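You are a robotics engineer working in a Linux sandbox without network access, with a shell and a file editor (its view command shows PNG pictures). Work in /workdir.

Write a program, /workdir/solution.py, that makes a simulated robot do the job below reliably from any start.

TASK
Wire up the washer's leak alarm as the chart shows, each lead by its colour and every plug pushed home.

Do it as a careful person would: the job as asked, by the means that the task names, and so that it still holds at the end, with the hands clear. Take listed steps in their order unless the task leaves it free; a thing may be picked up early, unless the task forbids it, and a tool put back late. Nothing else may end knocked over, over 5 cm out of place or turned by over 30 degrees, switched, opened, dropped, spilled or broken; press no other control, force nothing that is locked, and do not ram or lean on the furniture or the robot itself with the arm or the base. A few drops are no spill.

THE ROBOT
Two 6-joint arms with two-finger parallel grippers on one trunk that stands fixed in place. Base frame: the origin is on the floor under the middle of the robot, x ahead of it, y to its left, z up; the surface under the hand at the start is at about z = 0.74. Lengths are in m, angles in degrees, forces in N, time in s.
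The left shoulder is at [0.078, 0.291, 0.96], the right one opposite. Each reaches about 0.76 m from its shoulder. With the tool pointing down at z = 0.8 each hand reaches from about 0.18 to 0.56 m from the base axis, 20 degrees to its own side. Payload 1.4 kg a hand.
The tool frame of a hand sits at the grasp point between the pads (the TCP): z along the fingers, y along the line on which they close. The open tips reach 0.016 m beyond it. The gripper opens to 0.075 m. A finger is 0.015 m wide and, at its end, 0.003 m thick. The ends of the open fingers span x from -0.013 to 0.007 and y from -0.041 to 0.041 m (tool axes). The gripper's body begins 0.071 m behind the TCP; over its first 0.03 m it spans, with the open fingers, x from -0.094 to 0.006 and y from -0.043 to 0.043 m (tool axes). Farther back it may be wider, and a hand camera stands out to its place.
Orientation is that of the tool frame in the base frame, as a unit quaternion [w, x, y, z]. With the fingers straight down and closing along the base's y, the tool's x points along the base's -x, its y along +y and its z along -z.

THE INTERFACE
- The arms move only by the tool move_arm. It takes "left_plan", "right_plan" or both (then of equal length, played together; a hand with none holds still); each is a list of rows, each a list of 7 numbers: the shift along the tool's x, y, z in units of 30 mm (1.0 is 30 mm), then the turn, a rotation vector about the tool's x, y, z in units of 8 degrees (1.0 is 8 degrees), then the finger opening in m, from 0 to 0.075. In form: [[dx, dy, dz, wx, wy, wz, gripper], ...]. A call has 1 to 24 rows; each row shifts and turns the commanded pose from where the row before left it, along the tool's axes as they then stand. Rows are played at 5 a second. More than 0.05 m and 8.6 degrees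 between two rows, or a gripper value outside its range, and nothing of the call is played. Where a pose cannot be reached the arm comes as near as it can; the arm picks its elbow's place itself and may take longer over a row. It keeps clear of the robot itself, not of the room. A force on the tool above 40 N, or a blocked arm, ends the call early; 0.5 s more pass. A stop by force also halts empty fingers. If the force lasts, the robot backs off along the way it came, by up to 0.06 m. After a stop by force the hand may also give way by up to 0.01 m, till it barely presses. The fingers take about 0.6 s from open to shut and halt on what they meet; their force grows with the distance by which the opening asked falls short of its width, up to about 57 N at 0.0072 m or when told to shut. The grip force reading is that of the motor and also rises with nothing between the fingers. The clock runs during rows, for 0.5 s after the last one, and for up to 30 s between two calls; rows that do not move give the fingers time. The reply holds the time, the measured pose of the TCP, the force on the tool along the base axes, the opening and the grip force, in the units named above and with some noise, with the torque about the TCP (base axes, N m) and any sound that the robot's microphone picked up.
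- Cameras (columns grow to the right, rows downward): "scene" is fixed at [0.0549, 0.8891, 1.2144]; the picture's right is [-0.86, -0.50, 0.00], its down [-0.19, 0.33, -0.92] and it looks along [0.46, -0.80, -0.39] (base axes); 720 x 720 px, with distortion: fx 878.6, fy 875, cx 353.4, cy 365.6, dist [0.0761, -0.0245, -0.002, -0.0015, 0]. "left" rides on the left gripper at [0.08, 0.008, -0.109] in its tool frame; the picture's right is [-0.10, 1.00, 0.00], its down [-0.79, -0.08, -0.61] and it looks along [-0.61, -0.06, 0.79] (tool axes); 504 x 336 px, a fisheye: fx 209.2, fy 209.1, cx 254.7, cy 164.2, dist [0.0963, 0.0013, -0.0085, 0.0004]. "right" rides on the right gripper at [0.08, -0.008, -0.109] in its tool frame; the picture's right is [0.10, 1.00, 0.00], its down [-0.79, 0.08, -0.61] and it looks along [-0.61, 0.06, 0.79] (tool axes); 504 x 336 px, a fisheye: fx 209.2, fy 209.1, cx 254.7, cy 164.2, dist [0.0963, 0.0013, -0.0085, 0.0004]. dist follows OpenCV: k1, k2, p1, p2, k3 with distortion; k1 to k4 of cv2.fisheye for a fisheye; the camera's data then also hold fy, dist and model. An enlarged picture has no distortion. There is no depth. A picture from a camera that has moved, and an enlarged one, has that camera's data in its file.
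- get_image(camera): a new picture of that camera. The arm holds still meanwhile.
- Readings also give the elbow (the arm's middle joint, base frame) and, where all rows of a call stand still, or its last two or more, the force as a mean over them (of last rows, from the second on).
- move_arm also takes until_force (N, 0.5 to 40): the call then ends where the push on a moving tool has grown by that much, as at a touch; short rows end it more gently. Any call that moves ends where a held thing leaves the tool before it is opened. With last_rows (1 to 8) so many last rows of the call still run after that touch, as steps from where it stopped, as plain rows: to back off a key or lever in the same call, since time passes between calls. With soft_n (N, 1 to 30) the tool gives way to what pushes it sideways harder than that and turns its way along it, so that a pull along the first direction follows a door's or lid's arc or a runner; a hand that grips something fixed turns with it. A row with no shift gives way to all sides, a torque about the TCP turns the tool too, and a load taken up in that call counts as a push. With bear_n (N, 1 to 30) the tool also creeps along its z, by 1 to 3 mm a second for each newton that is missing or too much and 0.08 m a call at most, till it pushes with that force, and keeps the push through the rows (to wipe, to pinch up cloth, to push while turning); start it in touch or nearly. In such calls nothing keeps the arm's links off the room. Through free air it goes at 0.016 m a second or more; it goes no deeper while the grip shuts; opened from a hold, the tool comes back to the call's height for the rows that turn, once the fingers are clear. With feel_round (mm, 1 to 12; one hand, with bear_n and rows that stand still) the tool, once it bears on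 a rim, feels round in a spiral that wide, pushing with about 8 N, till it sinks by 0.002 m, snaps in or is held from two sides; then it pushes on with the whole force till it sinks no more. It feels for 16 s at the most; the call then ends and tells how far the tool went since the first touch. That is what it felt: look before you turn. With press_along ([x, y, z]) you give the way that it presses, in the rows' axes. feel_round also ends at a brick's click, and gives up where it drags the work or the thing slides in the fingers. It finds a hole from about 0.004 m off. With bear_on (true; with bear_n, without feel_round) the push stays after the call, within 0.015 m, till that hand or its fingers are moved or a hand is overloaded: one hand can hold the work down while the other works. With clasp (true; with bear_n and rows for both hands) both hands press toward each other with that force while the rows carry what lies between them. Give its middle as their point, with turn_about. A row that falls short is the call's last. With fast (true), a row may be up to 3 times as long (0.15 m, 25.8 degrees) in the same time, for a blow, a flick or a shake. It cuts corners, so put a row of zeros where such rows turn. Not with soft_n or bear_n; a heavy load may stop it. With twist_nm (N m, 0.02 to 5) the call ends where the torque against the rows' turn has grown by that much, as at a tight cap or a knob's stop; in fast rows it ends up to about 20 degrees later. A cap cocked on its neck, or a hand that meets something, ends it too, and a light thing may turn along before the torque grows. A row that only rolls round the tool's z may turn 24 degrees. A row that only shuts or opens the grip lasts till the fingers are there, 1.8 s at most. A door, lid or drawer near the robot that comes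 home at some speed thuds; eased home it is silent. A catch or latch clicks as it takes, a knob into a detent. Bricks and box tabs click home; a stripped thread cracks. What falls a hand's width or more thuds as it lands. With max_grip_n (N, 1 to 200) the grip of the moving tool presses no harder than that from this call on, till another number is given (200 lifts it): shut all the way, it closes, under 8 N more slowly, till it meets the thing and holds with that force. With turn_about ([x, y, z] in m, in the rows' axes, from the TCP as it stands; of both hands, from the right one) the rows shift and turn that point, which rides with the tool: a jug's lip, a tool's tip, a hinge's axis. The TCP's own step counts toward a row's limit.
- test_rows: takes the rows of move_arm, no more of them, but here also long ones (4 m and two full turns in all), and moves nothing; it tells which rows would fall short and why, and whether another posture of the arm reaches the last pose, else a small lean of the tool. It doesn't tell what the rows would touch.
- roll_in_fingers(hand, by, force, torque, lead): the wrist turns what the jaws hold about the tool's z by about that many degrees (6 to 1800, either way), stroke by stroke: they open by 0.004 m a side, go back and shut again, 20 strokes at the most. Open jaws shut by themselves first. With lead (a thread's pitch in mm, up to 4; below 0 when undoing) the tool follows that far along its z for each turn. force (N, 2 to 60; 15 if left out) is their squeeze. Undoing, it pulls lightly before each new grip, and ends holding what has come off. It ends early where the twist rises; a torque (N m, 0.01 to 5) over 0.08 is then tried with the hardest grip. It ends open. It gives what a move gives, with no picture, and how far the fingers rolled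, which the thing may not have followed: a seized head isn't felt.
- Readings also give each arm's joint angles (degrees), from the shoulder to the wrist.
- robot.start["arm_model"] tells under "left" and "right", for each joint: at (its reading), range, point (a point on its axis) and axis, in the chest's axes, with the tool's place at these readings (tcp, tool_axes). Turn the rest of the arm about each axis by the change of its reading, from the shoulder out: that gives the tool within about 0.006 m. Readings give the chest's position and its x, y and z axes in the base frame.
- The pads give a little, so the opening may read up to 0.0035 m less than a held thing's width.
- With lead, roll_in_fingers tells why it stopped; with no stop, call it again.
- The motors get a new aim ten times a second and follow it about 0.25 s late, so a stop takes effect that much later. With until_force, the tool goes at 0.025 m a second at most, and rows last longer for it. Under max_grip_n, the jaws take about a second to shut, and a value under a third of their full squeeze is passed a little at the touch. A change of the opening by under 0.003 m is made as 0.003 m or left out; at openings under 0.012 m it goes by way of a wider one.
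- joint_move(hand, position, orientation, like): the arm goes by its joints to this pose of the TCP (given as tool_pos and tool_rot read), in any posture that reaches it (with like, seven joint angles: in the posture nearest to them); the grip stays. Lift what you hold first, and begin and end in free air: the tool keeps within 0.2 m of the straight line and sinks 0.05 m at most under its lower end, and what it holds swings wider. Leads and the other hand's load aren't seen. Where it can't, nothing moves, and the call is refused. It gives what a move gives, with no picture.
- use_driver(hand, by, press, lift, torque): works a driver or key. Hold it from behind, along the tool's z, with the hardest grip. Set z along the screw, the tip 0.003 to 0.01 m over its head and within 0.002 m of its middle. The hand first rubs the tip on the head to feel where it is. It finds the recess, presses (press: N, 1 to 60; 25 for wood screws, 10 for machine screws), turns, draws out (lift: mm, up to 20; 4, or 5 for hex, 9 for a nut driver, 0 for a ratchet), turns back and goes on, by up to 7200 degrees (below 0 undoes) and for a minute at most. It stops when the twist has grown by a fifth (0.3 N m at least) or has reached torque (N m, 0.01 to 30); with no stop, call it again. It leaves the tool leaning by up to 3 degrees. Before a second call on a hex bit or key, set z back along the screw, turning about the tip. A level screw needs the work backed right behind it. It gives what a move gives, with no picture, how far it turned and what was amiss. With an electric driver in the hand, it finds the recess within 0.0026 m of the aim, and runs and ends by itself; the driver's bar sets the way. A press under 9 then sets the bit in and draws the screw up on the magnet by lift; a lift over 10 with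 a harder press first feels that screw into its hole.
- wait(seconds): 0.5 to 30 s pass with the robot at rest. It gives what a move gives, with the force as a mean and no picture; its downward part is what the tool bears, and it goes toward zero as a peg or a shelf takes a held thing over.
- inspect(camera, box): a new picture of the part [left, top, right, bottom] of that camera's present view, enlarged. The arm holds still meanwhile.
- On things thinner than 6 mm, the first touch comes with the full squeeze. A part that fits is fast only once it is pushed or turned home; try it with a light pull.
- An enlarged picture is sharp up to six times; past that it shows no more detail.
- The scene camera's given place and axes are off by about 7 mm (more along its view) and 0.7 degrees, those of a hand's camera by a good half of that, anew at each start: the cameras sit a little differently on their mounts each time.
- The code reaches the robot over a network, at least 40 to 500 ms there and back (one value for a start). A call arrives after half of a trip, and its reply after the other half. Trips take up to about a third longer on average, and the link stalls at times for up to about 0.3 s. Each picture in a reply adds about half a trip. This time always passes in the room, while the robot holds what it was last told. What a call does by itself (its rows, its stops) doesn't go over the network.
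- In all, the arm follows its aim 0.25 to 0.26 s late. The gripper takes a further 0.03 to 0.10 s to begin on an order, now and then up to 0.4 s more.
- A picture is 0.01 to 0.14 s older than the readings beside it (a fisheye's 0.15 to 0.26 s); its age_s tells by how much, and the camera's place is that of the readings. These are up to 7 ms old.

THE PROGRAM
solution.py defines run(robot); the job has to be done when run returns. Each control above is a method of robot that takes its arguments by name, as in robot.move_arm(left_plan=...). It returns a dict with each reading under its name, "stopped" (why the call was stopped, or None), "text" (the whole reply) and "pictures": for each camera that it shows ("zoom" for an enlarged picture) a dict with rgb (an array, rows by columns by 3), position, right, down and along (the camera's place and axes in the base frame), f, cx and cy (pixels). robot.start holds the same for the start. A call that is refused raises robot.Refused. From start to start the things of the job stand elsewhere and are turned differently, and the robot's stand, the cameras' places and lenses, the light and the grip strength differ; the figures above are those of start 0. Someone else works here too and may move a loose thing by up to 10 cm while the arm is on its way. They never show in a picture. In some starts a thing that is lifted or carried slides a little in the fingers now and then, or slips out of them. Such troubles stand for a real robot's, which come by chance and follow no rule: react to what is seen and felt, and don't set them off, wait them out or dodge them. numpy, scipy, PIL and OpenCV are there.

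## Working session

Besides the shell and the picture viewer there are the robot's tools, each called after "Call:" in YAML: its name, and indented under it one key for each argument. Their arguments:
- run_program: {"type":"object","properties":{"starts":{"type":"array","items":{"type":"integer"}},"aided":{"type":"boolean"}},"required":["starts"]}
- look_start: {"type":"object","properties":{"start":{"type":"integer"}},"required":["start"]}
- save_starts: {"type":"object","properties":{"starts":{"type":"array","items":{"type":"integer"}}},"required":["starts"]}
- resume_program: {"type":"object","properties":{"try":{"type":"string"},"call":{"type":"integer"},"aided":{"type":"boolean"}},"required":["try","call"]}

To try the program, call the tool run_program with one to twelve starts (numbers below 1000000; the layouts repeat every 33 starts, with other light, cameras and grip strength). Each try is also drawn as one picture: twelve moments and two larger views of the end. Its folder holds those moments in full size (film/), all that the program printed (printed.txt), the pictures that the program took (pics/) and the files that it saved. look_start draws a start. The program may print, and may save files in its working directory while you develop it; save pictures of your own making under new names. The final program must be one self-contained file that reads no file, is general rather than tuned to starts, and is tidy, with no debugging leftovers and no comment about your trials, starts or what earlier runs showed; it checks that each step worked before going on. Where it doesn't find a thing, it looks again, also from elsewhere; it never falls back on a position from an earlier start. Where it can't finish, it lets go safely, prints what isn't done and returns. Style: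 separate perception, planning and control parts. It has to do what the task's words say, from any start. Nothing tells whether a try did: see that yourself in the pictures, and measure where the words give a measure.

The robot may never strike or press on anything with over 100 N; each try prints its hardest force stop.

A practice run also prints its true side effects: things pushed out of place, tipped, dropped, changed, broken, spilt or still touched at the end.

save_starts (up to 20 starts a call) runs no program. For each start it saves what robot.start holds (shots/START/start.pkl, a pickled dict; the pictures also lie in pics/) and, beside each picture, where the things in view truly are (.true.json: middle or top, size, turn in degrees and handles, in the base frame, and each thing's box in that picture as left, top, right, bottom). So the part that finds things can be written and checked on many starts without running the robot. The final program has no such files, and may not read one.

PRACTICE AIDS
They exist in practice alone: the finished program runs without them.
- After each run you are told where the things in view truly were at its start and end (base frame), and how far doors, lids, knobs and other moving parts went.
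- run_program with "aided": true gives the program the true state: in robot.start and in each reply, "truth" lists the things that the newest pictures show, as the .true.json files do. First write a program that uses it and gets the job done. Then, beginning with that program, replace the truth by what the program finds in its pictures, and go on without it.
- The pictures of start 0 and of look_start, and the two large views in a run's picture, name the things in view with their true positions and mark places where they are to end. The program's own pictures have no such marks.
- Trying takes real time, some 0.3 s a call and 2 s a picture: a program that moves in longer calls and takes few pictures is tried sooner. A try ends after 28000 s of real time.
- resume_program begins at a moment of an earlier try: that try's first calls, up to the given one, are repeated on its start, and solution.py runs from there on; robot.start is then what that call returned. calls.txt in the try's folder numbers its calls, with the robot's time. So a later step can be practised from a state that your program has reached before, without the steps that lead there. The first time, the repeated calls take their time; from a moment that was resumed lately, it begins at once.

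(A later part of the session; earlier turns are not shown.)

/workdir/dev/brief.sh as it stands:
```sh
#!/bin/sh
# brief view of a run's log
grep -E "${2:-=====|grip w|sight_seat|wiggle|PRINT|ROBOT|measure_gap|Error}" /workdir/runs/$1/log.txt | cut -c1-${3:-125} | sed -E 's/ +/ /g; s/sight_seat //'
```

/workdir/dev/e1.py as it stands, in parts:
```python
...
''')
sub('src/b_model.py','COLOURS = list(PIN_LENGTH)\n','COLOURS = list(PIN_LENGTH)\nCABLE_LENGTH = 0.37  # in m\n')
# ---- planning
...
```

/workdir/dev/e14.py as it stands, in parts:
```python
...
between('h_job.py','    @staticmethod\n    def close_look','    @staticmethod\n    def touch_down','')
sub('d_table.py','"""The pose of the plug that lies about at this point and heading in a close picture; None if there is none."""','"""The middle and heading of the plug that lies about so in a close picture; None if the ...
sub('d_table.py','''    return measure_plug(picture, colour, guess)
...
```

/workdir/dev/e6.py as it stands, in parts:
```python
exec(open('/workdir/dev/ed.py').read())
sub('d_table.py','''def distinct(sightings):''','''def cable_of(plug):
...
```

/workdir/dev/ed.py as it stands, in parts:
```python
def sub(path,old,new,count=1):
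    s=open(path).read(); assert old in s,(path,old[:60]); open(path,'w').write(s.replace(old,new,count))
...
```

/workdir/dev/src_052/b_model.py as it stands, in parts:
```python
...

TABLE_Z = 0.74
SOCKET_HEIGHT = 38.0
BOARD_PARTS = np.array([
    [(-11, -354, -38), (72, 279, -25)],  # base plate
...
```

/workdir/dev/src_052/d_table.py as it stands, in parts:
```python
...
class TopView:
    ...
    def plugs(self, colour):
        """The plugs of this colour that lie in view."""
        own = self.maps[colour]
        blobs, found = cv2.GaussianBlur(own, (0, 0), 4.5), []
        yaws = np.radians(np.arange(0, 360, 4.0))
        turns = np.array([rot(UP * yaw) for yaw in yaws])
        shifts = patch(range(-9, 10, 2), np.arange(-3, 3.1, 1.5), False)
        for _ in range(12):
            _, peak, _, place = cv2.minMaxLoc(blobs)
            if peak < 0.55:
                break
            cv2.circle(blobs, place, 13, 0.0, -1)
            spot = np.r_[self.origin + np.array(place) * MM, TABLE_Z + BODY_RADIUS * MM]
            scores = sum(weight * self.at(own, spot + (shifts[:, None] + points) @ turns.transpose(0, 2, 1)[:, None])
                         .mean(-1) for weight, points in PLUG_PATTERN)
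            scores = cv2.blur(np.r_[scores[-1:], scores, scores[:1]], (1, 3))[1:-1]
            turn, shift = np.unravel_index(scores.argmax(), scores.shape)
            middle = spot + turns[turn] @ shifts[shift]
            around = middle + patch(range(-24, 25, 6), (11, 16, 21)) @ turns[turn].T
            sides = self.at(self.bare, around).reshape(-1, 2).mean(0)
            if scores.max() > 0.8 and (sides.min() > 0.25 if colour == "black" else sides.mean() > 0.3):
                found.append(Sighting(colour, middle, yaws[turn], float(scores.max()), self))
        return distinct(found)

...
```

```bash
cd /workdir && grep -E "survey.*bla 0\.20" runs/048_start28/log.txt | cut -c1-200; grep -E "survey.*bla 0\.1|survey.*bla 0\.2" runs/053_start1013/log.txt | awk '{print $1,$2}' | tr '\n' ' '; echo; dev/brief.sh 053_start1017 '=====|grip w|sight_seat|wiggle|PRINT|ROBOT|measure_gap|Error|hold' 170 | sed -n '/^\[529/,/^\[617/p'; dev/brief.sh 053_start1019 '=====|grip w|sight_seat|wiggle|PRINT|ROBOT|measure_gap|Error|hold|locate_face' 170 | sed -n '/^\[518/,/^\[555/p'
```

```text
[219 p92]   survey [ 0.38 -0.41] bla 0.202,-0.345 -8 s1.25 c0.06; bla 0.309,-0.196 -124 s1.04 c0.04
[223 p94]   survey [ 0.38 -0.41] bla 0.203,-0.342 -4 s1.25 c0.06; bla 0.309,-0.195 -128 s1.03 c0.04
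[328 p124] [355 p129] [359 p131] [439 p160] [446 p163] [448 p164] [458 p168] [467 p172] [470 p173] [492 p181] [509 p188] [512 p189] [623 p218] [626 p219] [645 p227] [648 p228] [729 p254] [731 p255] [733 p256] 
[529 p193] connect ===== black -> battery right [ 0.418 -0.282] yaw -52 tilt 30 behind 0.000
[536 p195] grip w 12.7 z 17.1 F [-1.3, 0.0, 6.2]
[537 p196] hold [-19.9 0.1 26.8] -30.3 moved [-0.7 0.1 -0.1] setback 10.2 [-52.4 -0. ]
[542 p197] hold [-20. 0. 26.7] -30.3 moved [ 0. -0.1 0.1] setback 10.2 [1.5 0.1]
[543 p198] front [-28.4 2. 1. ] tip [2. 1.] yp [0.4 0.1]
[546 p199] hold [-19.9 0. 26. ] -25.3 moved [-0.4 0. 0.5] setback 10.4 [ 1.2 -4.8]
[547 p200] front [-10.4 -5.8 0.7] tip [-5.8 1.6] yp [ 0.1 -4.8]
[551 p201] hold [-20.3 0.1 26.9] -29.8 moved [ 0.3 0. -0.4] setback 10.7 [0.7 4.6]
[552 p202] front [-12.3 -2.1 -0.2] tip [-2.2 -1. ] yp [-0.6 4.6]
[555 p203] hold [-20.3 0.1 26.8] -29.8 moved [-0. -0. 0.1] setback 10.6 [1.5 0.1]
[556 p204] front [-15.1 -0.9 -0.7] tip [-0.9 -0.7] yp [0.1 0.2]
[557 p204] wiggle F 6.0 [] encgap 5.2 w 12.4
[558 p205] hold [-19.4 0. 26.7] -23.6 moved [-0.9 -0. -0.3] setback 10.3 [ 1.3 -6.5]
[559 p206] front [-6.4 0.2 0.5] tip [0.2 1.6] yp [ 0.1 -6.5]
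[560 p206] wiggle F 13 [] encgap 6.0 w 12.4
[561 p207] hold [-19.2 0. 27.4] -27.5 moved [ 0.2 -0. -0.3] setback 10.2 [1.5 3.2]
[562 p208] front [-6.3 0.1 0.2] tip [ 0.2 -0.4] yp [0.5 3.2]
[563 p208] wiggle F 16 [] encgap 5.6 w 12.4
[564 p209] hold [-19.2 0. 27.2] -25.4 moved [-0.1 -0. 0.2] setback 10.2 [ 1.3 -1.5]
[565 p210] front [-5.7 -0. 0.2] tip [0. 0.5] yp [ 0.3 -1.5]
[566 p210] wiggle F 16 [] encgap 5.7 w 12.4
[567 p211] hold [-19.2 0.1 27.1] -25.4 moved [-0. 0. 0.] setback 10.2 [ 1.5 -2. ]
[568 p212] front [-5.4 0.1 0. ] tip [0.2 0.4] yp [ 0.4 -2. ]
[569 p212] wiggle F 16 [] encgap 5.2 w 12.4
[570 p213] hold [-19.3 0.1 27.4] -27.7 moved [ 0.2 0. -0.1] setback 10.2 [1.4 5.3]
[571 p214] front [-5.3 -0.1 0.2] tip [-0. -0.7] yp [0.3 5.3]
[572 p214] wiggle F 20 [] encgap 4.7 w 12.4
[573 p215] hold [-19.2 0.1 26.9] -23.6 moved [-0.3 -0. 0.4] setback 10.2 [ 1.7 -3.5]
[574 p216] front [-5.3 -0.2 0.2] tip [-0. 0.8] yp [ 0.7 -3.5]
[575 p216] wiggle F 20 [] encgap 5.6 w 12.4
[576 p217] hold [-19.5 0.1 26.4] -23.6 moved [ 0.1 -0. 0.5] setback 10.3 [ 1.6 -2.3]
[577 p218] front [-5.3 -0.1 0.6] tip [-0. 1.] yp [ 0.6 -2.3]
[578 p218] wiggle F 20 [] encgap 5.3 w 12.4
[579 p219] hold [-19.5 0.1 26.4] -23.6 moved [0. 0. 0.] setback 10.3 [1.5 3.3]
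[580 p220] front [-5.2 -0.1 1. ] tip [0. 0.4] yp [0.5 3.3]
[581 p220] ROBOT move_arm stopped in row 9 (right hand): the arm was blocked; the commanded pose is now the measured []
[581 p220] wiggle F 24 [] encgap 5.3 w 12.4
[582 p221] hold [-19.7 0.1 26.8] -27.4 moved [ 0.4 0. -0.2] setback 10.4 [1.8 5.2]
[583 p222] front [-4.9 0. 0.6] tip [ 0.2 -0.3] yp [0.9 5.2]
[584 p222] wiggle F -4.0 [] encgap 4.7 w 12.4
[585 p223] hold [-19.7 0. 26.2] -23.0 moved [-0.3 -0.1 0.5] setback 10.4 [ 0.9 -4. ]
[586 p224] front [-5.4 -0.1 0.6] tip [-0.1 1.3] yp [-0.1 -4. ]
[591 p225] measure_gap 4.1
[591 p225] push_again ===== black battery
[593 p226] measure_gap 4.1
[599 p228] grip w 12.7 z 47.4 F [-0.4, -0.6, 2.1]
[601 p229] wiggle F 13 [] encgap 2.6 w 12.7
[602 p230] hold [-17.4 -0.2 17.7] -19.4 moved [-7.6 -0.2 3.4] setback 5.7 [ 1.9 -10. ]
[603 p231] front [-10.9 -0.5 2.9] tip [-0.3 4.6] yp [ 0.9 -10. ]
[603 p231] PRINT Trying again: the black plug came out of the battery socket
[617 p236] shift ===== black right [ 0.435 -0.173] yaw -17 tilt 30 behind 0.040 TO [ 0.358 -0.234] yaw -47 plug [ 0.39 -0.26]
[518 p190] connect ===== red -> hot valve left [0.431 0.353] yaw 4 tilt 36 behind 0.000
[525 p192] grip w 12.5 z 16.3 F [-4.6, -0.6, 7.6]
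[526 p193] hold [-19.1 0. 29.2] -36.9 moved [0.6 0. 0.2] setback 10.1 [ 3.7 -0. ]
[531 p194] hold [-19.1 -0. 29.3] -36.9 moved [ 0. -0. -0.] setback 10.1 [0.5 0.1]
[532 p195] locate_face 19 marks [] e 1.08
[532 p195] front [-31.4 -0.4 1.8] tip [-0.4 1.8] yp [ 0. -0.1]
[535 p196] hold [-19.1 -0. 29.3] -36.9 moved [ 0. -0. -0.] setback 10.2 [0.4 0. ]
[536 p197] locate_face 20 marks [] e 1.12
[536 p197] front [-12.1 5.8 -0.5] tip [ 5.8 -0.5] yp [-0.1 -0.1]
[542 p198] hold [-18.1 0.1 27.5] -36.9 moved [ 0. -0. 0.1] setback 8.3 [0.7 0.5]
[543 p199] locate_face 18 marks [' valve'] e 1.01
[543 p199] PRINT Trying again: the hot valve socket could not be seen
[549 p200] locate_face 22 marks [' valve'] e 0.69
[549 p200] measure_gap inf
[551 p201] locate_face 23 marks [' valve'] e 0.71
[551 p201] measure_gap inf
[553 p202] locate_face 25 marks [' valve'] e 0.67
[553 p202] measure_gap inf
[555 p203] connect ===== red -> hot valve left [0.413 0.248] yaw 0 tilt 30 behind 0.000
```

```bash
cd /workdir && cat dev/ed.py && cat > dev/e17.py <<'E'
exec(open('/workdir/dev/ed.py').read())
sub('d_table.py',"""            if scores.max() > 0.8 and (sides.min()""","""            least = 0.8 if middle[0] > DARK_EDGE else 1.15
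            if scores.max() > least and (sides.min()""")
sub('b_model.py',"""TABLE_Z = 0.74
""","""TABLE_Z = 0.74
DARK_EDGE = 0.225  # in m: nearer to the robot than this, the table itself may look black
""")
E
(cd src && python ../dev/e17.py) && dev/build.sh && sed -n 60,143p src/a_base.py && cat src/c_face.py
```

```text
def sub(path,old,new,count=1):
    s=open(path).read(); assert old in s,(path,old[:60]); open(path,'w').write(s.replace(old,new,count))
def between(path,a,b,new):
    s=open(path).read(); i=s.index(a); j=s.index(b,i) if b else len(s); open(path,'w').write(s[:i]+new+s[j:])
2265 solution.py
        return np.asarray(points) @ self.R.T + self.p

    @property
    def inv(self):
        return Pose(self.R.T, -self.R.T @ self.p)

    def shifted(self, by):
        return Pose(self.R, self.p + by)

    def nudged(self, step):
        """Turned about its own origin by step[:3] and shifted by step[3:], in the outer axes."""
        return Pose(rot(step[:3]) @ self.R, self.p + step[3:])

    def minus(self, other):
        return np.r_[rotvec(self.R @ other.R.T), self.p - other.p]


class Solid:
    """A box, given by its lower and upper corner (mm) in a frame."""

    def __init__(self, pose, corners):
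        self.pose, (self.low, self.high) = pose, np.asarray(corners) * MM

    def lattice(self, spacing):
        """Points that fill the box, its corners among them."""
        axes = [np.linspace(a, b, int((b - a) / spacing) + 2) for a, b in zip(self.low, self.high)]
        return self.pose(np.stack(np.meshgrid(*axes), -1).reshape(-1, 3))

    def distance(self, points):
        local = self.pose.inv(points)
        beyond = np.maximum(self.low - local, local - self.high)
        return np.linalg.norm(np.maximum(beyond, 0), axis=-1) + np.minimum(beyond.max(-1), 0)


def tool_axes(yaw, tilt):
    """Jaws level and across the heading yaw, fingers tilted forward from straight down."""
    z = np.sin(tilt) * heading(yaw) - np.cos(tilt) * UP
    y = heading(yaw + np.pi / 2)
    return np.column_stack([np.cross(y, z), y, z])


class Picture:
    """A camera picture; points are given in the camera's frame (right, down, along)."""

    def __init__(self, data):
        self.rgb = np.asarray(data["rgb"], np.uint8)
        axes = np.column_stack([data["right"], data["down"], data["along"]])
        self.read = Pose(Rotation.from_matrix(axes).as_matrix(), data["position"])
        self.focal = np.array([data["f"], data.get("fy", data["f"])], float)
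        self.centre = np.array([data["cx"], data["cy"]], float)
        self.dist = data.get("dist")
        self.fisheye = data.get("model") == "fisheye"
        self.pose = self.read

    def pixels(self, points):
        x, y, z = np.moveaxis(np.asarray(points, float), -1, 0)
        if self.fisheye:
            r = np.maximum(np.hypot(x, y), 1e-9)
            t = np.arctan2(r, z)
            k = self.dist
            s = t * (1 + t**2 * (k[0] + t**2 * (k[1] + t**2 * (k[2] + t**2 * k[3])))) / r
            s = np.where(t < 1.15, s, 1e3 / r)
            a, b = x * s, y * s
        else:
            z = np.maximum(z, 1e-4)
            a, b = x / z, y / z
            if self.dist is not None:
                k1, k2, p1, p2, k3 = self.dist
                r2 = np.minimum(a * a + b * b, 1.0)
                s = 1 + r2 * (k1 + r2 * (k2 + r2 * k3))
                a, b = (a * s + 2 * p1 * a * b + p2 * (r2 + 2 * a * a),
                        b * s + p1 * (r2 + 2 * b * b) + 2 * p2 * a * b)
        return np.stack([a, b], -1) * self.focal + self.centre

    def inside(self, uv, margin=0):
        h, w = self.rgb.shape[:2]
        return ((uv >= margin) & (uv <= np.array([w, h]) - 1 - margin)).all(-1)


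def sample(image, uv):
    uv = np.clip(uv, -1e4, 1e4).astype(np.float32)
    return cv2.remap(image, uv[..., 0], uv[..., 1], cv2.INTER_LINEAR, borderMode=cv2.BORDER_REPLICATE)


# ======================================================================================
# Perception: the board's front
# ======================================================================================

FACE_SCALE = 4.0  # pixels per mm in straightened views of the front


def draw_letter(letter, width, height):
    """A bold sans-serif capital that fills a box of this many pixels."""
    thin = np.zeros((400, 400), np.uint8)
    cv2.putText(thin, letter, (40, 330), cv2.FONT_HERSHEY_SIMPLEX, 11, 255, 1)
    x, y, w, h = cv2.boundingRect(thin)
    rows, columns = np.nonzero(thin)
    pen = int(height * 0.19) | 1
    bold = np.zeros((height, width), np.uint8)
    bold[((rows - y) / (h - 1) * (height - pen) + pen // 2).round().astype(int),
         ((columns - x) / max(w - 1, 1) * max(width - pen, 0) + min(pen, width) // 2).round().astype(int)] = 1
    return cv2.dilate(bold, np.ones((pen, pen), np.uint8))


def face_marks():
    """The letters and holes of the front: name, place (y, z in mm) and a small grey template."""
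    fine, marks = 6, []
    scale = FACE_SCALE * fine

    def shrink(image):
        return cv2.GaussianBlur(cv2.resize(image.astype(np.float32), None, fx=1 / fine, fy=1 / fine,
                                           interpolation=cv2.INTER_AREA), (0, 0), 0.7)

    def canvas(half_width, half_height):
        return np.zeros([(2 * int(half * FACE_SCALE) + 1) * fine for half in (half_height, half_width)])

    for name, socket in SOCKETS.items():
        for letter, (offset, width) in zip(socket.label, socket.letters):
            if letter == "I":
                continue
            ink = canvas(width / 2 + 0.5, socket.text_height / 2 + 1.2)
            w, h = 2 * round(width * scale / 2), 2 * round(socket.text_height * scale / 2)
            top, left = (ink.shape[0] - h) // 2, (ink.shape[1] - w) // 2
            ink[top:top + h, left:left + w] = draw_letter(letter, w, h)
            marks.append((letter, (socket.y - offset, socket.text_z), shrink(ink * (socket.ink - socket.face))))
        hole = canvas(socket.bore + 1.8, socket.bore + 1.8)
        radius = np.hypot(*(np.indices(hole.shape) - (len(hole) - 1) / 2)) / scale
        grey = np.where(radius < socket.bore, 55, np.where(radius < socket.bore + 0.65, 165, socket.face))
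        marks.append((name, (socket.y, 0.0), shrink(grey)))
    return marks


MARKS = face_marks()
MARK_PLACES = np.array([(0.0, *place) for _, place, _ in MARKS]) * MM


def peak_offset(before, at, after):
    return float(np.clip(0.5 * (before - after) / min(before - 2 * at + after, -1e-6), -1, 1))


def match_marks(picture, board, window, peaks, least):
    """Looks for each mark within window mm of where the board's pose (in the camera) puts it.

    Returns the marks' numbers and the places on the front (y, z in mm) where they were seen.
    """
    grey = cv2.cvtColor(picture.rgb, cv2.COLOR_RGB2GRAY).astype(np.float32)
    numbers, places = [], []
    shown = picture.inside(picture.pixels(board(MARK_PLACES)), 4 if peaks == 1 else -40)
    for number in np.flatnonzero(shown):
        _, (y, z), template = MARKS[number]
        reach = int(window * FACE_SCALE)
        rows, columns = (np.arange(-(n // 2 + reach), n // 2 + reach + 1) / FACE_SCALE for n in template.shape)
        grid = np.stack(np.broadcast_arrays(0.0, y - columns[None], z - rows[:, None]), -1) * MM
        score = cv2.matchTemplate(sample(grey, picture.pixels(board(grid))), template, cv2.TM_CCOEFF_NORMED)
        for _ in range(peaks):
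            _, best, _, (u, v) = cv2.minMaxLoc(score)
            if best < least:
                break
            if 0 < u < 2 * reach and 0 < v < 2 * reach:
                numbers.append(number)
                places.append((y - (u - reach + peak_offset(*score[v, u - 1:u + 2])) / FACE_SCALE,
                               z - (v - reach + peak_offset(*score[v - 1:v + 2, u])) / FACE_SCALE))
            cv2.circle(score, (u, v), int(3 * FACE_SCALE), 0.0, -1)
    return np.array(numbers, int), np.array(places).reshape(-1, 2)


def agreeing(numbers, places):
    """Which matches fit one small shift, turn and change of scale of the whole front."""
    model = MARK_PLACES[numbers, 1:] @ [1, 1j] / MM
    seen = places @ [1, 1j]
    i, j = np.nonzero((model[:, None] - model[None]).real > 12)
    gain = (seen[i] - seen[j]) / (model[i] - model[j])
    fair = (np.abs(np.abs(gain) - 1) < 0.17) & (np.abs(np.angle(gain)) < 0.14)
    if not fair.any():
        return np.zeros(len(numbers), bool)
    i, gain = i[fair][:4000], gain[fair][:4000]
    miss = np.abs(gain[:, None] * (model[None] - model[i, None]) + seen[i, None] - seen[None])
    return miss[np.argmax(np.clip(1 - (miss / 2.0) ** 2, 0, 1).sum(1))] < 2.0


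FaceFit = namedtuple("FaceFit", "board information marks error")


def locate_face(pictures, board, window=25.0, turn_doubt=0.06):
    """The board's pose in the camera, from pictures taken at one place and a guess of it.

    The information matrix is for a turn about the board's origin and a shift, in the camera's axes.
    Returns None where too little of the front is recognised.
    """
    guess = board
    for step, reach in enumerate((window, 2.5, 1.2)):
        points, seen, owners, names = [], [], [], []
        for picture in pictures[:1] if step == 0 else pictures:
            numbers, places = match_marks(picture, board, reach, *((3, 0.62) if step == 0 else (1, 0.76)))
            if step == 0 and len(numbers):
                keep = agreeing(numbers, places)
                numbers, places = numbers[keep], places[keep]
            points.append(MARK_PLACES[numbers])
            seen.append(picture.pixels(board(np.c_[np.zeros(len(places)), places] * MM)))
            owners.append(picture)
            names += [MARKS[n][0] for n in numbers]
        if len(names) < 5:
            return None
        noise = 1.0 if step == 0 else 0.25
        weights = np.repeat([2.0 if name in SOCKETS else 1.0 for name in names], 2) / noise

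        def misses(change, start=board):
            pose = start.nudged(change)
            return np.concatenate([(o.pixels(pose(p)) - s).ravel() / (0.6 + o.focal[0] / 1500)
                                   for o, p, s in zip(owners, points, seen)]) * weights

        def cost(change, start=board):
            miss = misses(change)
            return np.r_[miss / (1 + (miss / 1.5) ** 2) ** 0.25, start.nudged(change).minus(guess)[:3] / turn_doubt]

        fit = least_squares(cost, np.zeros(6), x_scale=[0.01] * 3 + [0.001] * 3, method="lm")
        good = (np.abs(misses(fit.x)).reshape(-1, 2) < 4).all(1)
        board = board.nudged(fit.x)
    if good.sum() < 6 or good.mean() < 0.6:
        return None
    slopes = fit.jac[:-3][np.repeat(good, 2)]
    return FaceFit(board, slopes.T @ slopes, [name for name, ok in zip(names, good) if ok],
                   float(np.sqrt(np.mean(misses(fit.x)[np.repeat(good, 2)] ** 2))))
```

```bash
cd /workdir && cat src/d_plug.py src/d_wiring.py
```

```text
# ======================================================================================
# Perception: colours, plugs and fingers
# ======================================================================================

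TABLE_COLOUR = np.array([205.0, 190.0, 155.0])
HUES = {"blue": (220, 30, 0.30), "green": (128, 38, 0.28), "red": (2, 13, 0.50), "yellow": (47, 9, 0.58),
        "orange": (24, 9, 0.68)}  # middle and spread of the hue, least saturation


def ramp(value, middle, width):
    return np.clip(0.5 + (value - middle) / width, 0, 1)


def likeness(rgb, colour):
    """How much (0 to 1) white-balanced pixels look like a lead of this colour."""
    hue, saturation, value = np.moveaxis(cv2.cvtColor(rgb.astype(np.float32) / 255, cv2.COLOR_RGB2HSV), -1, 0)
    if colour == "black":
        sheen = ramp(-value, -0.66, 0.14) * ramp(-saturation, -0.16, 0.05)
        return np.maximum(ramp(-value, -0.36, 0.14) * ramp(-saturation * value, -0.15, 0.06), sheen)
    middle, spread, least = HUES[colour]
    off = np.abs((hue - middle + 180) % 360 - 180)
    darkest = 0.28 if colour == "yellow" else 0.1
    return ramp(-off, -spread, 6) * ramp(saturation, least, 0.16) * ramp(value, darkest, 0.1)


def table_likeness(rgb):
    """How much (0 to 1) white-balanced pixels look like the bare table."""
    total = rgb.sum(-1) + 1.0
    tint = np.abs(rgb / total[..., None] - TABLE_COLOUR / TABLE_COLOUR.sum()).max(-1)
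    return (ramp(-tint, -0.035, 0.02) * ramp(total, 300, 60)).astype(np.float32)


def balanced(rgb, gain):
    """The picture under the camera's gains, made as bright as usual where it shows enough of the table."""
    rgb = rgb * gain
    few = rgb[::6, ::6]
    table = few[table_likeness(few) > 0.9]
    if len(table) > 0.3 * few[..., 0].size:
        rgb *= TABLE_COLOUR / np.median(table, 0)
    return np.minimum(rgb, 255).astype(np.float32)


def white_balance(picture):
    """Gains for red, green and blue that give the table its usual colour in a picture from above it."""
    below = picture.pose.p[:2] + np.random.default_rng(0).uniform([0.03, -0.2], [0.2, 0.2], (3000, 2))
    uv = picture.pixels(picture.pose.inv(np.c_[below, np.full(len(below), TABLE_Z)]))
    colours = sample(picture.rgb, uv[picture.inside(uv)][None])[0].astype(float)
    brightness = colours.sum(1)
    return TABLE_COLOUR / np.median(colours[brightness > 0.7 * np.percentile(brightness, 80)], 0)


def find_edges(picture, colour, uv, normals, reach):
    """Along each outward normal, how far off (pixels) the colour's region ends, and whether it does."""
    step, side = 0.5, 8
    along = np.arange(-reach - side * step, reach + side * step + 0.01, step)
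    tangents = normals[:, ::-1] * [1, -1]
    line = uv[:, None] + along[None, :, None] * normals[:, None]
    rgb = np.mean([sample(picture.balanced, line + k * tangents[:, None]) for k in (-1, 0, 1)], 0)
    total = np.cumsum(np.pad(likeness(rgb, colour), ((0, 0), (1, 0))), 1)
    at = np.arange(side, len(along) - side)
    drop = ((total[:, at] - total[:, at - side]) - (total[:, at + side + 1] - total[:, at + 1])) / side
    rough = at[np.argmax(drop - 0.15 * np.abs(along[at]) / reach, 1)]
    slope = np.linalg.norm(np.gradient(cv2.GaussianBlur(rgb, (7, 1), 1.2), axis=1), axis=2)
    near = rough[:, None] + np.arange(-4, 5)
    strength = np.take_along_axis(slope, near, 1)
    strength = np.maximum(strength - 0.6 * strength.max(1, keepdims=True), 0) + 1e-9
    offsets = (strength * along[near]).sum(1) / strength.sum(1)
    return offsets, (drop.max(1) > 0.45) & picture.inside(uv, 5)


def rim(picture, plug, profile):
    """The outline of a turned part: points in the plug's frame, their outward normals, and its polygon."""
    angles = np.linspace(0, 2 * np.pi, 60, endpoint=False)
    points = np.array([(s, r * np.cos(a), r * np.sin(a)) for s, r in profile for a in angles]) * MM
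    uv = picture.pixels(plug(points)).astype(np.float32)
    order = cv2.convexHull(uv, returnPoints=False)[:, 0]
    order = np.r_[order, order[0]]
    length = np.r_[0, np.cumsum(np.linalg.norm(np.diff(uv[order], axis=0), axis=1))]

    def resample(values, where):
        return np.column_stack([np.interp(where % length[-1], length, column) for column in values[order].T])

    where = np.linspace(0, length[-1], 100 if profile is PLUG_PROFILE else 40, endpoint=False)
    normals = unit((resample(uv, where + 1) - resample(uv, where - 1))[:, ::-1] * [1, -1])
    normals *= np.sign(((resample(uv, where) - uv.mean(0)) * normals).sum(1, keepdims=True))
    return resample(points, where), normals, uv[order]


def plug_outline(picture, plug):
    """Where a plug in this pose (in the camera) would stand out from its background."""
    def clear_of(polygon, points):
        return np.array([cv2.pointPolygonTest(polygon, tuple(p), True) < -2 for p in picture.pixels(plug(points))])

    body, body_normals, body_polygon = rim(picture, plug, PLUG_PROFILE)
    relief, relief_normals, _ = rim(picture, plug, RELIEF_PROFILE)
    tail = rim(picture, plug, [RELIEF_PROFILE[0], (-36.0, 3.3), (-60.0, 5.0)])[2]
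    keep_body = clear_of(tail, body)
    keep_relief = clear_of(body_polygon, relief) & (relief[:, 0] > -35.5 * MM)
    return np.r_[body[keep_body], relief[keep_relief]], np.r_[body_normals[keep_body], relief_normals[keep_relief]]


def body_ends(points):
    """Which points of a plug's outline belong to the front and to the rear end of its body."""
    behind = -points[:, 0] / MM
    return behind < 0.8, (behind > BODY_LENGTH - 1.5) & (behind < BODY_LENGTH + 0.1)


PlugFit = namedtuple("PlugFit", "pose front rear seen")


def fit_plug(picture, colour, guess, prior, visible=None, reaches=(4.0, 2.0, 1.0, 0.6)):
    """Fits the plug's outline to the picture; prior gives further residuals for a pose.

    Tells also which share of the front end, of the rear end and of the whole outline was matched.
    """
    plug = guess
    for reach in reaches:
        points, normals = plug_outline(picture, plug)
        if visible is not None:
            keep = visible(plug(points))
            points, normals = points[keep], normals[keep]
        if len(points) < 12:
            return PlugFit(plug, 0.0, 0.0, 0.0)
        per_mm = picture.focal[0] * MM / plug.p[2]
        uv = picture.pixels(plug(points))
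        offsets, found = find_edges(picture, colour, uv, normals, max(reach * per_mm, 2.0))
        target = uv + offsets[:, None] * normals
        noise = max(0.2 * per_mm, 0.7) * max(reach, 1.0)

        def moved(change, start=plug):
            return Pose(start.R @ rot([0, *change[:2]]), start.p + change[2:])

        def misses(change):
            return ((picture.pixels(moved(change)(points)) - target) * normals).sum(1) / noise

        def cost(change):
            miss = misses(change)[found]
            return np.r_[0.5 * miss / np.sqrt(1 + (miss / 2) ** 2), prior(moved(change)), change / 0.3]

        change = least_squares(cost, np.zeros(5), x_scale=[0.02] * 2 + [0.001] * 3, method="lm").x
        good = found & (np.abs(misses(change)) < 2.2)
        plug = moved(change)
    return PlugFit(plug, *(float(good[end].sum() / max(end.sum(), 1)) for end in body_ends(points)), float(good.mean()))


def fit_fingers(picture, tool, opening):
    """The tool's true pose in the camera, from the outline of the open fingers; None if it is not plain."""
    corners = np.array(FINGER_EDGE)
    edge = np.vstack([np.linspace(a, b, n)[1:-1] for a, b, n in zip(corners, corners[1:], (22, 12))])
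    outward = np.gradient(edge, axis=0)[:, ::-1] * [-1, 1]
    edge, outward = np.r_[edge, [(1.6, 16.0)] * 3], np.r_[unit(outward), [(0.0, 1.0)] * 3]
    points = np.array([(FINGER_BACK, s * (opening / MM / 2 + y), z) for s in (1, -1) for y, z in edge]) * MM
    outward = np.array([(0.0, s * y, z) for s in (1, -1) for y, z in outward]) * MM
    for reach in (10.0, 5.0, 2.5, 1.0, 0.7):
        uv = picture.pixels(tool(points))
        along = unit(picture.pixels(tool(points + np.cross(outward, [1, 0, 0]))) - uv)
        normals = along[:, ::-1] * [1, -1]
        normals *= np.sign(((picture.pixels(tool(points + outward)) - uv) * normals).sum(1, keepdims=True))
        per_mm = picture.focal[0] * MM / tool.p[2]
        offsets, found = find_edges(picture, "black", uv, normals, reach * per_mm)

        def misses(shift, start=tool):
            return (((picture.pixels(start(points) + shift) - uv) * normals).sum(1) - offsets) / per_mm

        shift = least_squares(lambda s: np.r_[misses(s)[found] / (0.15 * reach), s / 0.02], np.zeros(3),
                              loss="cauchy", x_scale=MM).x
        good = found & (np.abs(misses(shift)) < 0.4)
        tool = tool.shifted(shift)
    return tool if good.reshape(2, -1).mean(1).min() > 0.6 else None


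def between_fingers(picture, tool, points):
    """Which points (camera frame) of a held plug are seen free of the fingers."""
    eye, spots = tool.inv.p, tool.inv(points)
    back = eye + (spots - eye) * ((FINGER_BACK * MM - eye[0]) / (spots[:, :1] - eye[0]))
    gap = (BODY_RADIUS - 1.2) * MM
    covered = (spots[:, 0] < FINGER_BACK * MM) & (back[:, 2] < 17 * MM) & (np.abs(back[:, 1]) > gap)
    return ~covered & (np.abs(spots[:, 1]) < gap)


def held_pose(x, z, pitch):
    """A plug between the pads: its body's middle at x, z (tool frame), its pin at this angle from -x towards z."""
    axis = np.array([-np.cos(pitch), 0.0, np.sin(pitch)])
    return Pose(np.column_stack([axis, [0, 1, 0], np.cross(axis, [0, 1, 0])]),
                np.array([x, 0.0, z]) + axis * BODY_LENGTH / 2 * MM)


def fit_held(picture, colour, tool, guess):
    """The pose (tool frame) of a plug in the shut fingers, from its two ends.

    The fingers shade it, so the ends are found as sharp changes of colour of the right shape.
    """
    smooth = cv2.GaussianBlur(np.sqrt(picture.balanced / 255) * 255, (0, 0), 1.0)
    slopes = [cv2.Sobel(smooth, cv2.CV_32F, dx, 1 - dx) / 8 for dx in (1, 0)]
    own = cv2.GaussianBlur(np.maximum(likeness(picture.balanced, colour), 0.7 * likeness(picture.balanced, "black")),
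                           (0, 0), 1.5)
    middle = guess([-BODY_LENGTH / 2 * MM, 0, 0])
    start = np.array([middle[0], middle[2], np.arctan2(guess.R[2, 0], -guess.R[0, 0])])
    sight = unit(middle - tool.inv.p)[[0, 2]]
    per_mm = picture.focal[0] * MM / tool(middle)[2]

    def pose_of(v):
        across, deeper, turn, sideways = v
        x, z = start[:2] + deeper * sight + across * np.array([-sight[1], sight[0]])
        return held_pose(x, z, start[2] + turn).shifted([0, sideways, 0])

    def outline(v):
        plug = tool @ pose_of(v)
        points, normals = plug_outline(picture, plug)
        keep = np.logical_or(*body_ends(points)) & between_fingers(picture, tool, plug(points))
        return points[keep], normals[keep], picture.pixels(plug(points[keep]))

    def edginess(uv, normals):
        slope = sum(sample(s, uv) * normals[..., k, None] for k, s in enumerate(slopes))
        drop = sample(own, uv - 3 * normals) - sample(own, uv + 3 * normals)
        return np.sqrt(np.minimum(np.linalg.norm(slope, axis=2), 25) / 25) * np.clip(0.55 + 0.7 * drop, 0.1, 1)

    best, best_score = None, -1.0
    shifts = np.arange(-7, 7.01, 0.25) * MM
    for turn in np.radians(np.arange(-15, 15.01, 1.0)):
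        points, normals, uv = outline((0, 0, turn, 0))
        front = points[:, 0] > -10 * MM
        if min(front.sum(), (~front).sum()) < 3:
            continue
        motion = (picture.pixels((tool @ pose_of((MM, 0, turn, 0)))(points)) - uv) / MM
        value = edginess(uv + shifts[:, None, None] * motion, normals[None])
        score = value[:, front].mean(1) + value[:, ~front].mean(1) - (shifts / 0.03) ** 2 - (turn / 0.6) ** 2
        if score.max() > best_score:
            best, best_score = np.array([shifts[score.argmax()], 0, turn, 0]), score.max()
    if best is None:
        return PlugFit(guess, 0.0, 0.0, 0.0)
    for reach in (0.7, 0.5, 0.4):
        points, normals, uv = outline(best)
        along = np.linspace(-reach, reach, 21) * per_mm
        value = edginess(uv[None] + along[:, None, None] * normals[None], normals[None])
        found = value.max(0) > 0.2
        sharp = np.linalg.norm(sum(sample(s, uv[None] + along[:, None, None] * normals[None]) * normals[:, k, None]
                                   for k, s in enumerate(slopes)), axis=2) * (value > 0.6 * value.max(0))
        sharp = np.maximum(sharp - 0.75 * sharp.max(0), 0) + 1e-9
        target = uv + ((sharp * along[:, None]).sum(0) / sharp.sum(0))[:, None] * normals

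        def misses(v):
            return ((picture.pixels((tool @ pose_of(v))(points)) - target) * normals).sum(1) / per_mm

        def cost(v):
            miss = misses(v)[found] / 0.2
            return np.r_[0.5 * miss / np.sqrt(1 + (miss / 2) ** 2), v / [0.01, 0.001, 0.3, 0.0004]]

        best = least_squares(cost, best, x_scale=[MM, MM, 0.02, MM], method="lm").x
    good, front = found & (np.abs(misses(best)) < 0.3), points[:, 0] > -10 * MM
    return PlugFit(pose_of(best), *(float(good[part].sum() / max(part.sum(), 1)) for part in (front, ~front)),
                   float(best_score / 2))


class Hold:
    """A plug in the shut fingers. Its height and pitch are known from the grasp; pictures tell the rest."""

    LOOKS_RAISED = np.radians(2.4)  # the pitch that the shading of a plug's ends feigns
    TRUST = np.array([1.0, 0.0, 9.0])  # in what the grasp tells of the plug's place along, across and upward

    def __init__(self, colour, pose):
        self.colour, self.pose, self.looked = colour, pose, None

    @property
    def tip(self):
        return self.pose([PIN_LENGTH[self.colour] * MM, 0, 0])

    def update(self, picture):
        """Takes in a close picture if the plug is plain in it; a slip is believed only from a very plain one."""
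        fit = fit_held(picture, self.colour, picture.fingers, self.looked or self.pose)
        slipped = self.looked is not None and np.linalg.norm(fit.pose.p - self.looked.p) > 2 * MM
        if min(fit.front, fit.rear) < (0.7 if slipped else 0.5):
            return
        tail = np.array([-BODY_LENGTH * MM, 0, 0])
        if self.looked is None:
            turn = (self.pose.inv @ fit.pose).R[2, 0] - self.LOOKS_RAISED
            eye, rear = self.pose.inv([picture.fingers.inv.p, fit.pose(tail)])
            sight = rear - eye
            rear = self.pose(eye + sight * ((self.TRUST * sight) @ (tail - eye)) / (self.TRUST @ sight**2))
            least = np.radians(4.0)
        else:
            turn = (self.looked.inv @ fit.pose).R[2, 0]
            rear = self.pose(tail) + fit.pose(tail) - self.looked(tail)
            least = np.radians(1.7)
        axes = self.pose.R @ rot([0, -turn * (abs(turn) > least), 0])
        self.pose, self.looked = Pose(axes, rear - axes @ tail), fit.pose

    def draw_back(self, eye, by, direction):
        """Moves the plug along the line of sight, which pictures leave open, by this much against a direction."""
        sight = self.pose([-BODY_LENGTH * MM, 0, 0]) - eye
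        self.pose = self.pose.shifted(-sight * by / (sight @ direction))

    def raise_tip(self, by):
        """Pitches the plug about its rear end, whose place is known best."""
        tail = Pose(p=[-BODY_LENGTH * MM, 0, 0])
        angle = by / ((BODY_LENGTH + PIN_LENGTH[self.colour]) * MM)
        self.pose = self.pose @ tail @ Pose(rot([0, -angle, 0])) @ tail.inv

    def entangled(self, picture):
        """Whether another lead's cable is caught between the fingers above the plug."""
        def share(colour, places):
            top = (picture.fingers @ self.pose)(patch(places, (1, 3)) + BODY_RADIUS * MM * UP)
            return likeness(sample(picture.balanced, picture.pixels(top)[None]), colour).mean()

        def caught(colour):
            if colour == "black":  # the rear of the plug is dark anyway, in the fingers' shade
                return min(share(colour, range(-5, 0)), share(colour, range(3, 13))) > 0.2
            return share(colour, range(-26, 1)) > 0.08

        return any(caught(other) for other in COLOURS if other != self.colour)


def spot_siren(picture):
    """Roughly where the orange siren stands (base frame), or None."""
    xs, ys = np.arange(0.3, 0.8, 0.004), np.arange(-0.55, 0.35, 0.004)
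    grid = np.stack(np.broadcast_arrays(xs[:, None], ys[None], TABLE_Z + 0.055), -1)
    uv = picture.pixels(picture.pose.inv(grid))
    orange = cv2.GaussianBlur(likeness(sample(picture.balanced, uv), "orange") * picture.inside(uv), (0, 0), 5)
    _, best, _, (column, row) = cv2.minMaxLoc(orange)
    return grid[row, column] if best > 0.25 else None


# ======================================================================================
# Perception: the chart
# ======================================================================================


def chart_points(ys, zs):
    """Points (m) of the sheet: a row of them for each z (mm)."""
    return np.stack(np.broadcast_arrays(0.0, np.asarray(ys)[None], np.asarray(zs)[:, None]), -1) * MM


LINKS = chart_points(np.linspace(*LINK_ENDS, 7), CHART_ROWS)
LINK_PATTERN = [(0.6, LINKS), (0.4, chart_points(np.add.outer(LINK_ENDS, (-6, 6)).ravel(), CHART_ROWS)),
                (-1.0, chart_points(np.add.outer(LINK_ENDS, (-5, 0, 5)).ravel(), CHART_ROWS[1:] - 20))]


def locate_chart(picture, board):
    """The pose of the chart that stands behind the board, from its five links; None if it is not seen."""
    ink = np.max([likeness(picture.balanced, colour) for colour in COLOURS], 0) * (1 - hidden_parts(picture, []))
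    best, spans = np.array([0.19, 0.0, 0.0]), np.array([0.16, 0.33, 0.27])
    for steps, blur in (((0.008, 0.01, 0.045), 0.004), ((0.002, 0.003, 0.012), 0.002)):
        smooth = cv2.GaussianBlur(ink.astype(np.float32), (0, 0), blur * picture.focal[0] / 0.5)
        xs, ys, yaws = (np.arange(b - span, b + span, step) for b, span, step in zip(best, spans, steps))
        places = np.array(list(product(xs, ys, [-SOCKET_HEIGHT * MM])))
        scores = np.zeros((len(yaws), len(places)))
        for row, yaw in zip(scores, yaws):
            for weight, points in LINK_PATTERN:
                turned = points.reshape(-1, 3) @ (rot(UP * yaw) @ rot([0, CHART_LEAN, 0])).T
                uv = picture.pixels((picture.pose.inv @ board)(places[:, None] + turned))
                row += weight * (sample(smooth, uv) * picture.inside(uv)).mean(1)
        turn, place = np.unravel_index(scores.argmax(), scores.shape)
        best, spans = np.r_[places[place, :2], yaws[turn]], 2.5 * np.array(steps)
    chart = board @ Pose(rot(UP * best[2]) @ rot([0, CHART_LEAN, 0]), places[place])
    return chart if scores.max() > 0.4 else None


def draw_word(socket, widest):
    """A socket's name as the chart prints it, white on black, at two pixels per mm."""
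    (first, first_width), (last, last_width) = socket.letters[0], socket.letters[-1]
    left, right = first - first_width / 2, last + last_width / 2
    scale = 8 * min(WORD_HEIGHT / socket.text_height, widest / (right - left))
    height = round(socket.text_height * scale)
    ink = np.zeros((height, round((right - left) * scale) + 2), np.float32)
    for letter, (offset, width) in zip(socket.label, socket.letters):
        start, columns = round((offset - width / 2 - left) * scale), round(width * scale)
        ink[:, start:start + columns] = draw_letter(letter, columns, height)
    ink = np.pad(ink, ((20, 20), (max(round(8 * widest) - ink.shape[1], 0) // 2 + 8,) * 2))
    return cv2.GaussianBlur(cv2.resize(ink, None, fx=0.25, fy=0.25, interpolation=cv2.INTER_AREA), (0, 0), 1.2)


def assign(names, scores, least):
    """A different name for each row of scores; None unless each is the row's best and good enough."""
    rows, columns = linear_sum_assignment(scores, maximize=True)
    plain = (columns == scores.argmax(1)).all() and scores[rows, columns].min() > least
    return [names[column] for column in columns] if plain else None


def read_chart(picture, chart):
    """For each colour, the two sockets that the chart joins with it; None where it cannot be read."""
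    def seen(points):
        return sample(picture.balanced, picture.pixels(picture.pose.inv(chart(points))))

    ends = seen(chart_points(np.add.outer(LINK_ENDS, (-4, 0, 4)).ravel(), CHART_ROWS))
    colours = assign(COLOURS, np.column_stack([likeness(ends, colour).mean(1) for colour in COLOURS]), 0.5)
    columns = []
    for (middle, widest), own in zip(CHART_COLUMNS, (True, False)):
        names = [name for name in SOCKETS if name.startswith("controller") == own]
        words = [draw_word(SOCKETS[name], widest) for name in names]
        across = middle - np.arange(-widest / 2 - 9, widest / 2 + 9, 0.5)
        boxes = [-seen(chart_points(across, z - np.arange(-18, 18, 0.5))).mean(-1) for z in CHART_ROWS]
        scores = [[cv2.matchTemplate(box, word, cv2.TM_CCOEFF_NORMED).max() for word in words] for box in boxes]
        columns.append(assign(names, np.array(scores), 0.5))
    return dict(zip(colours, zip(*columns))) if colours and all(columns) else None
```

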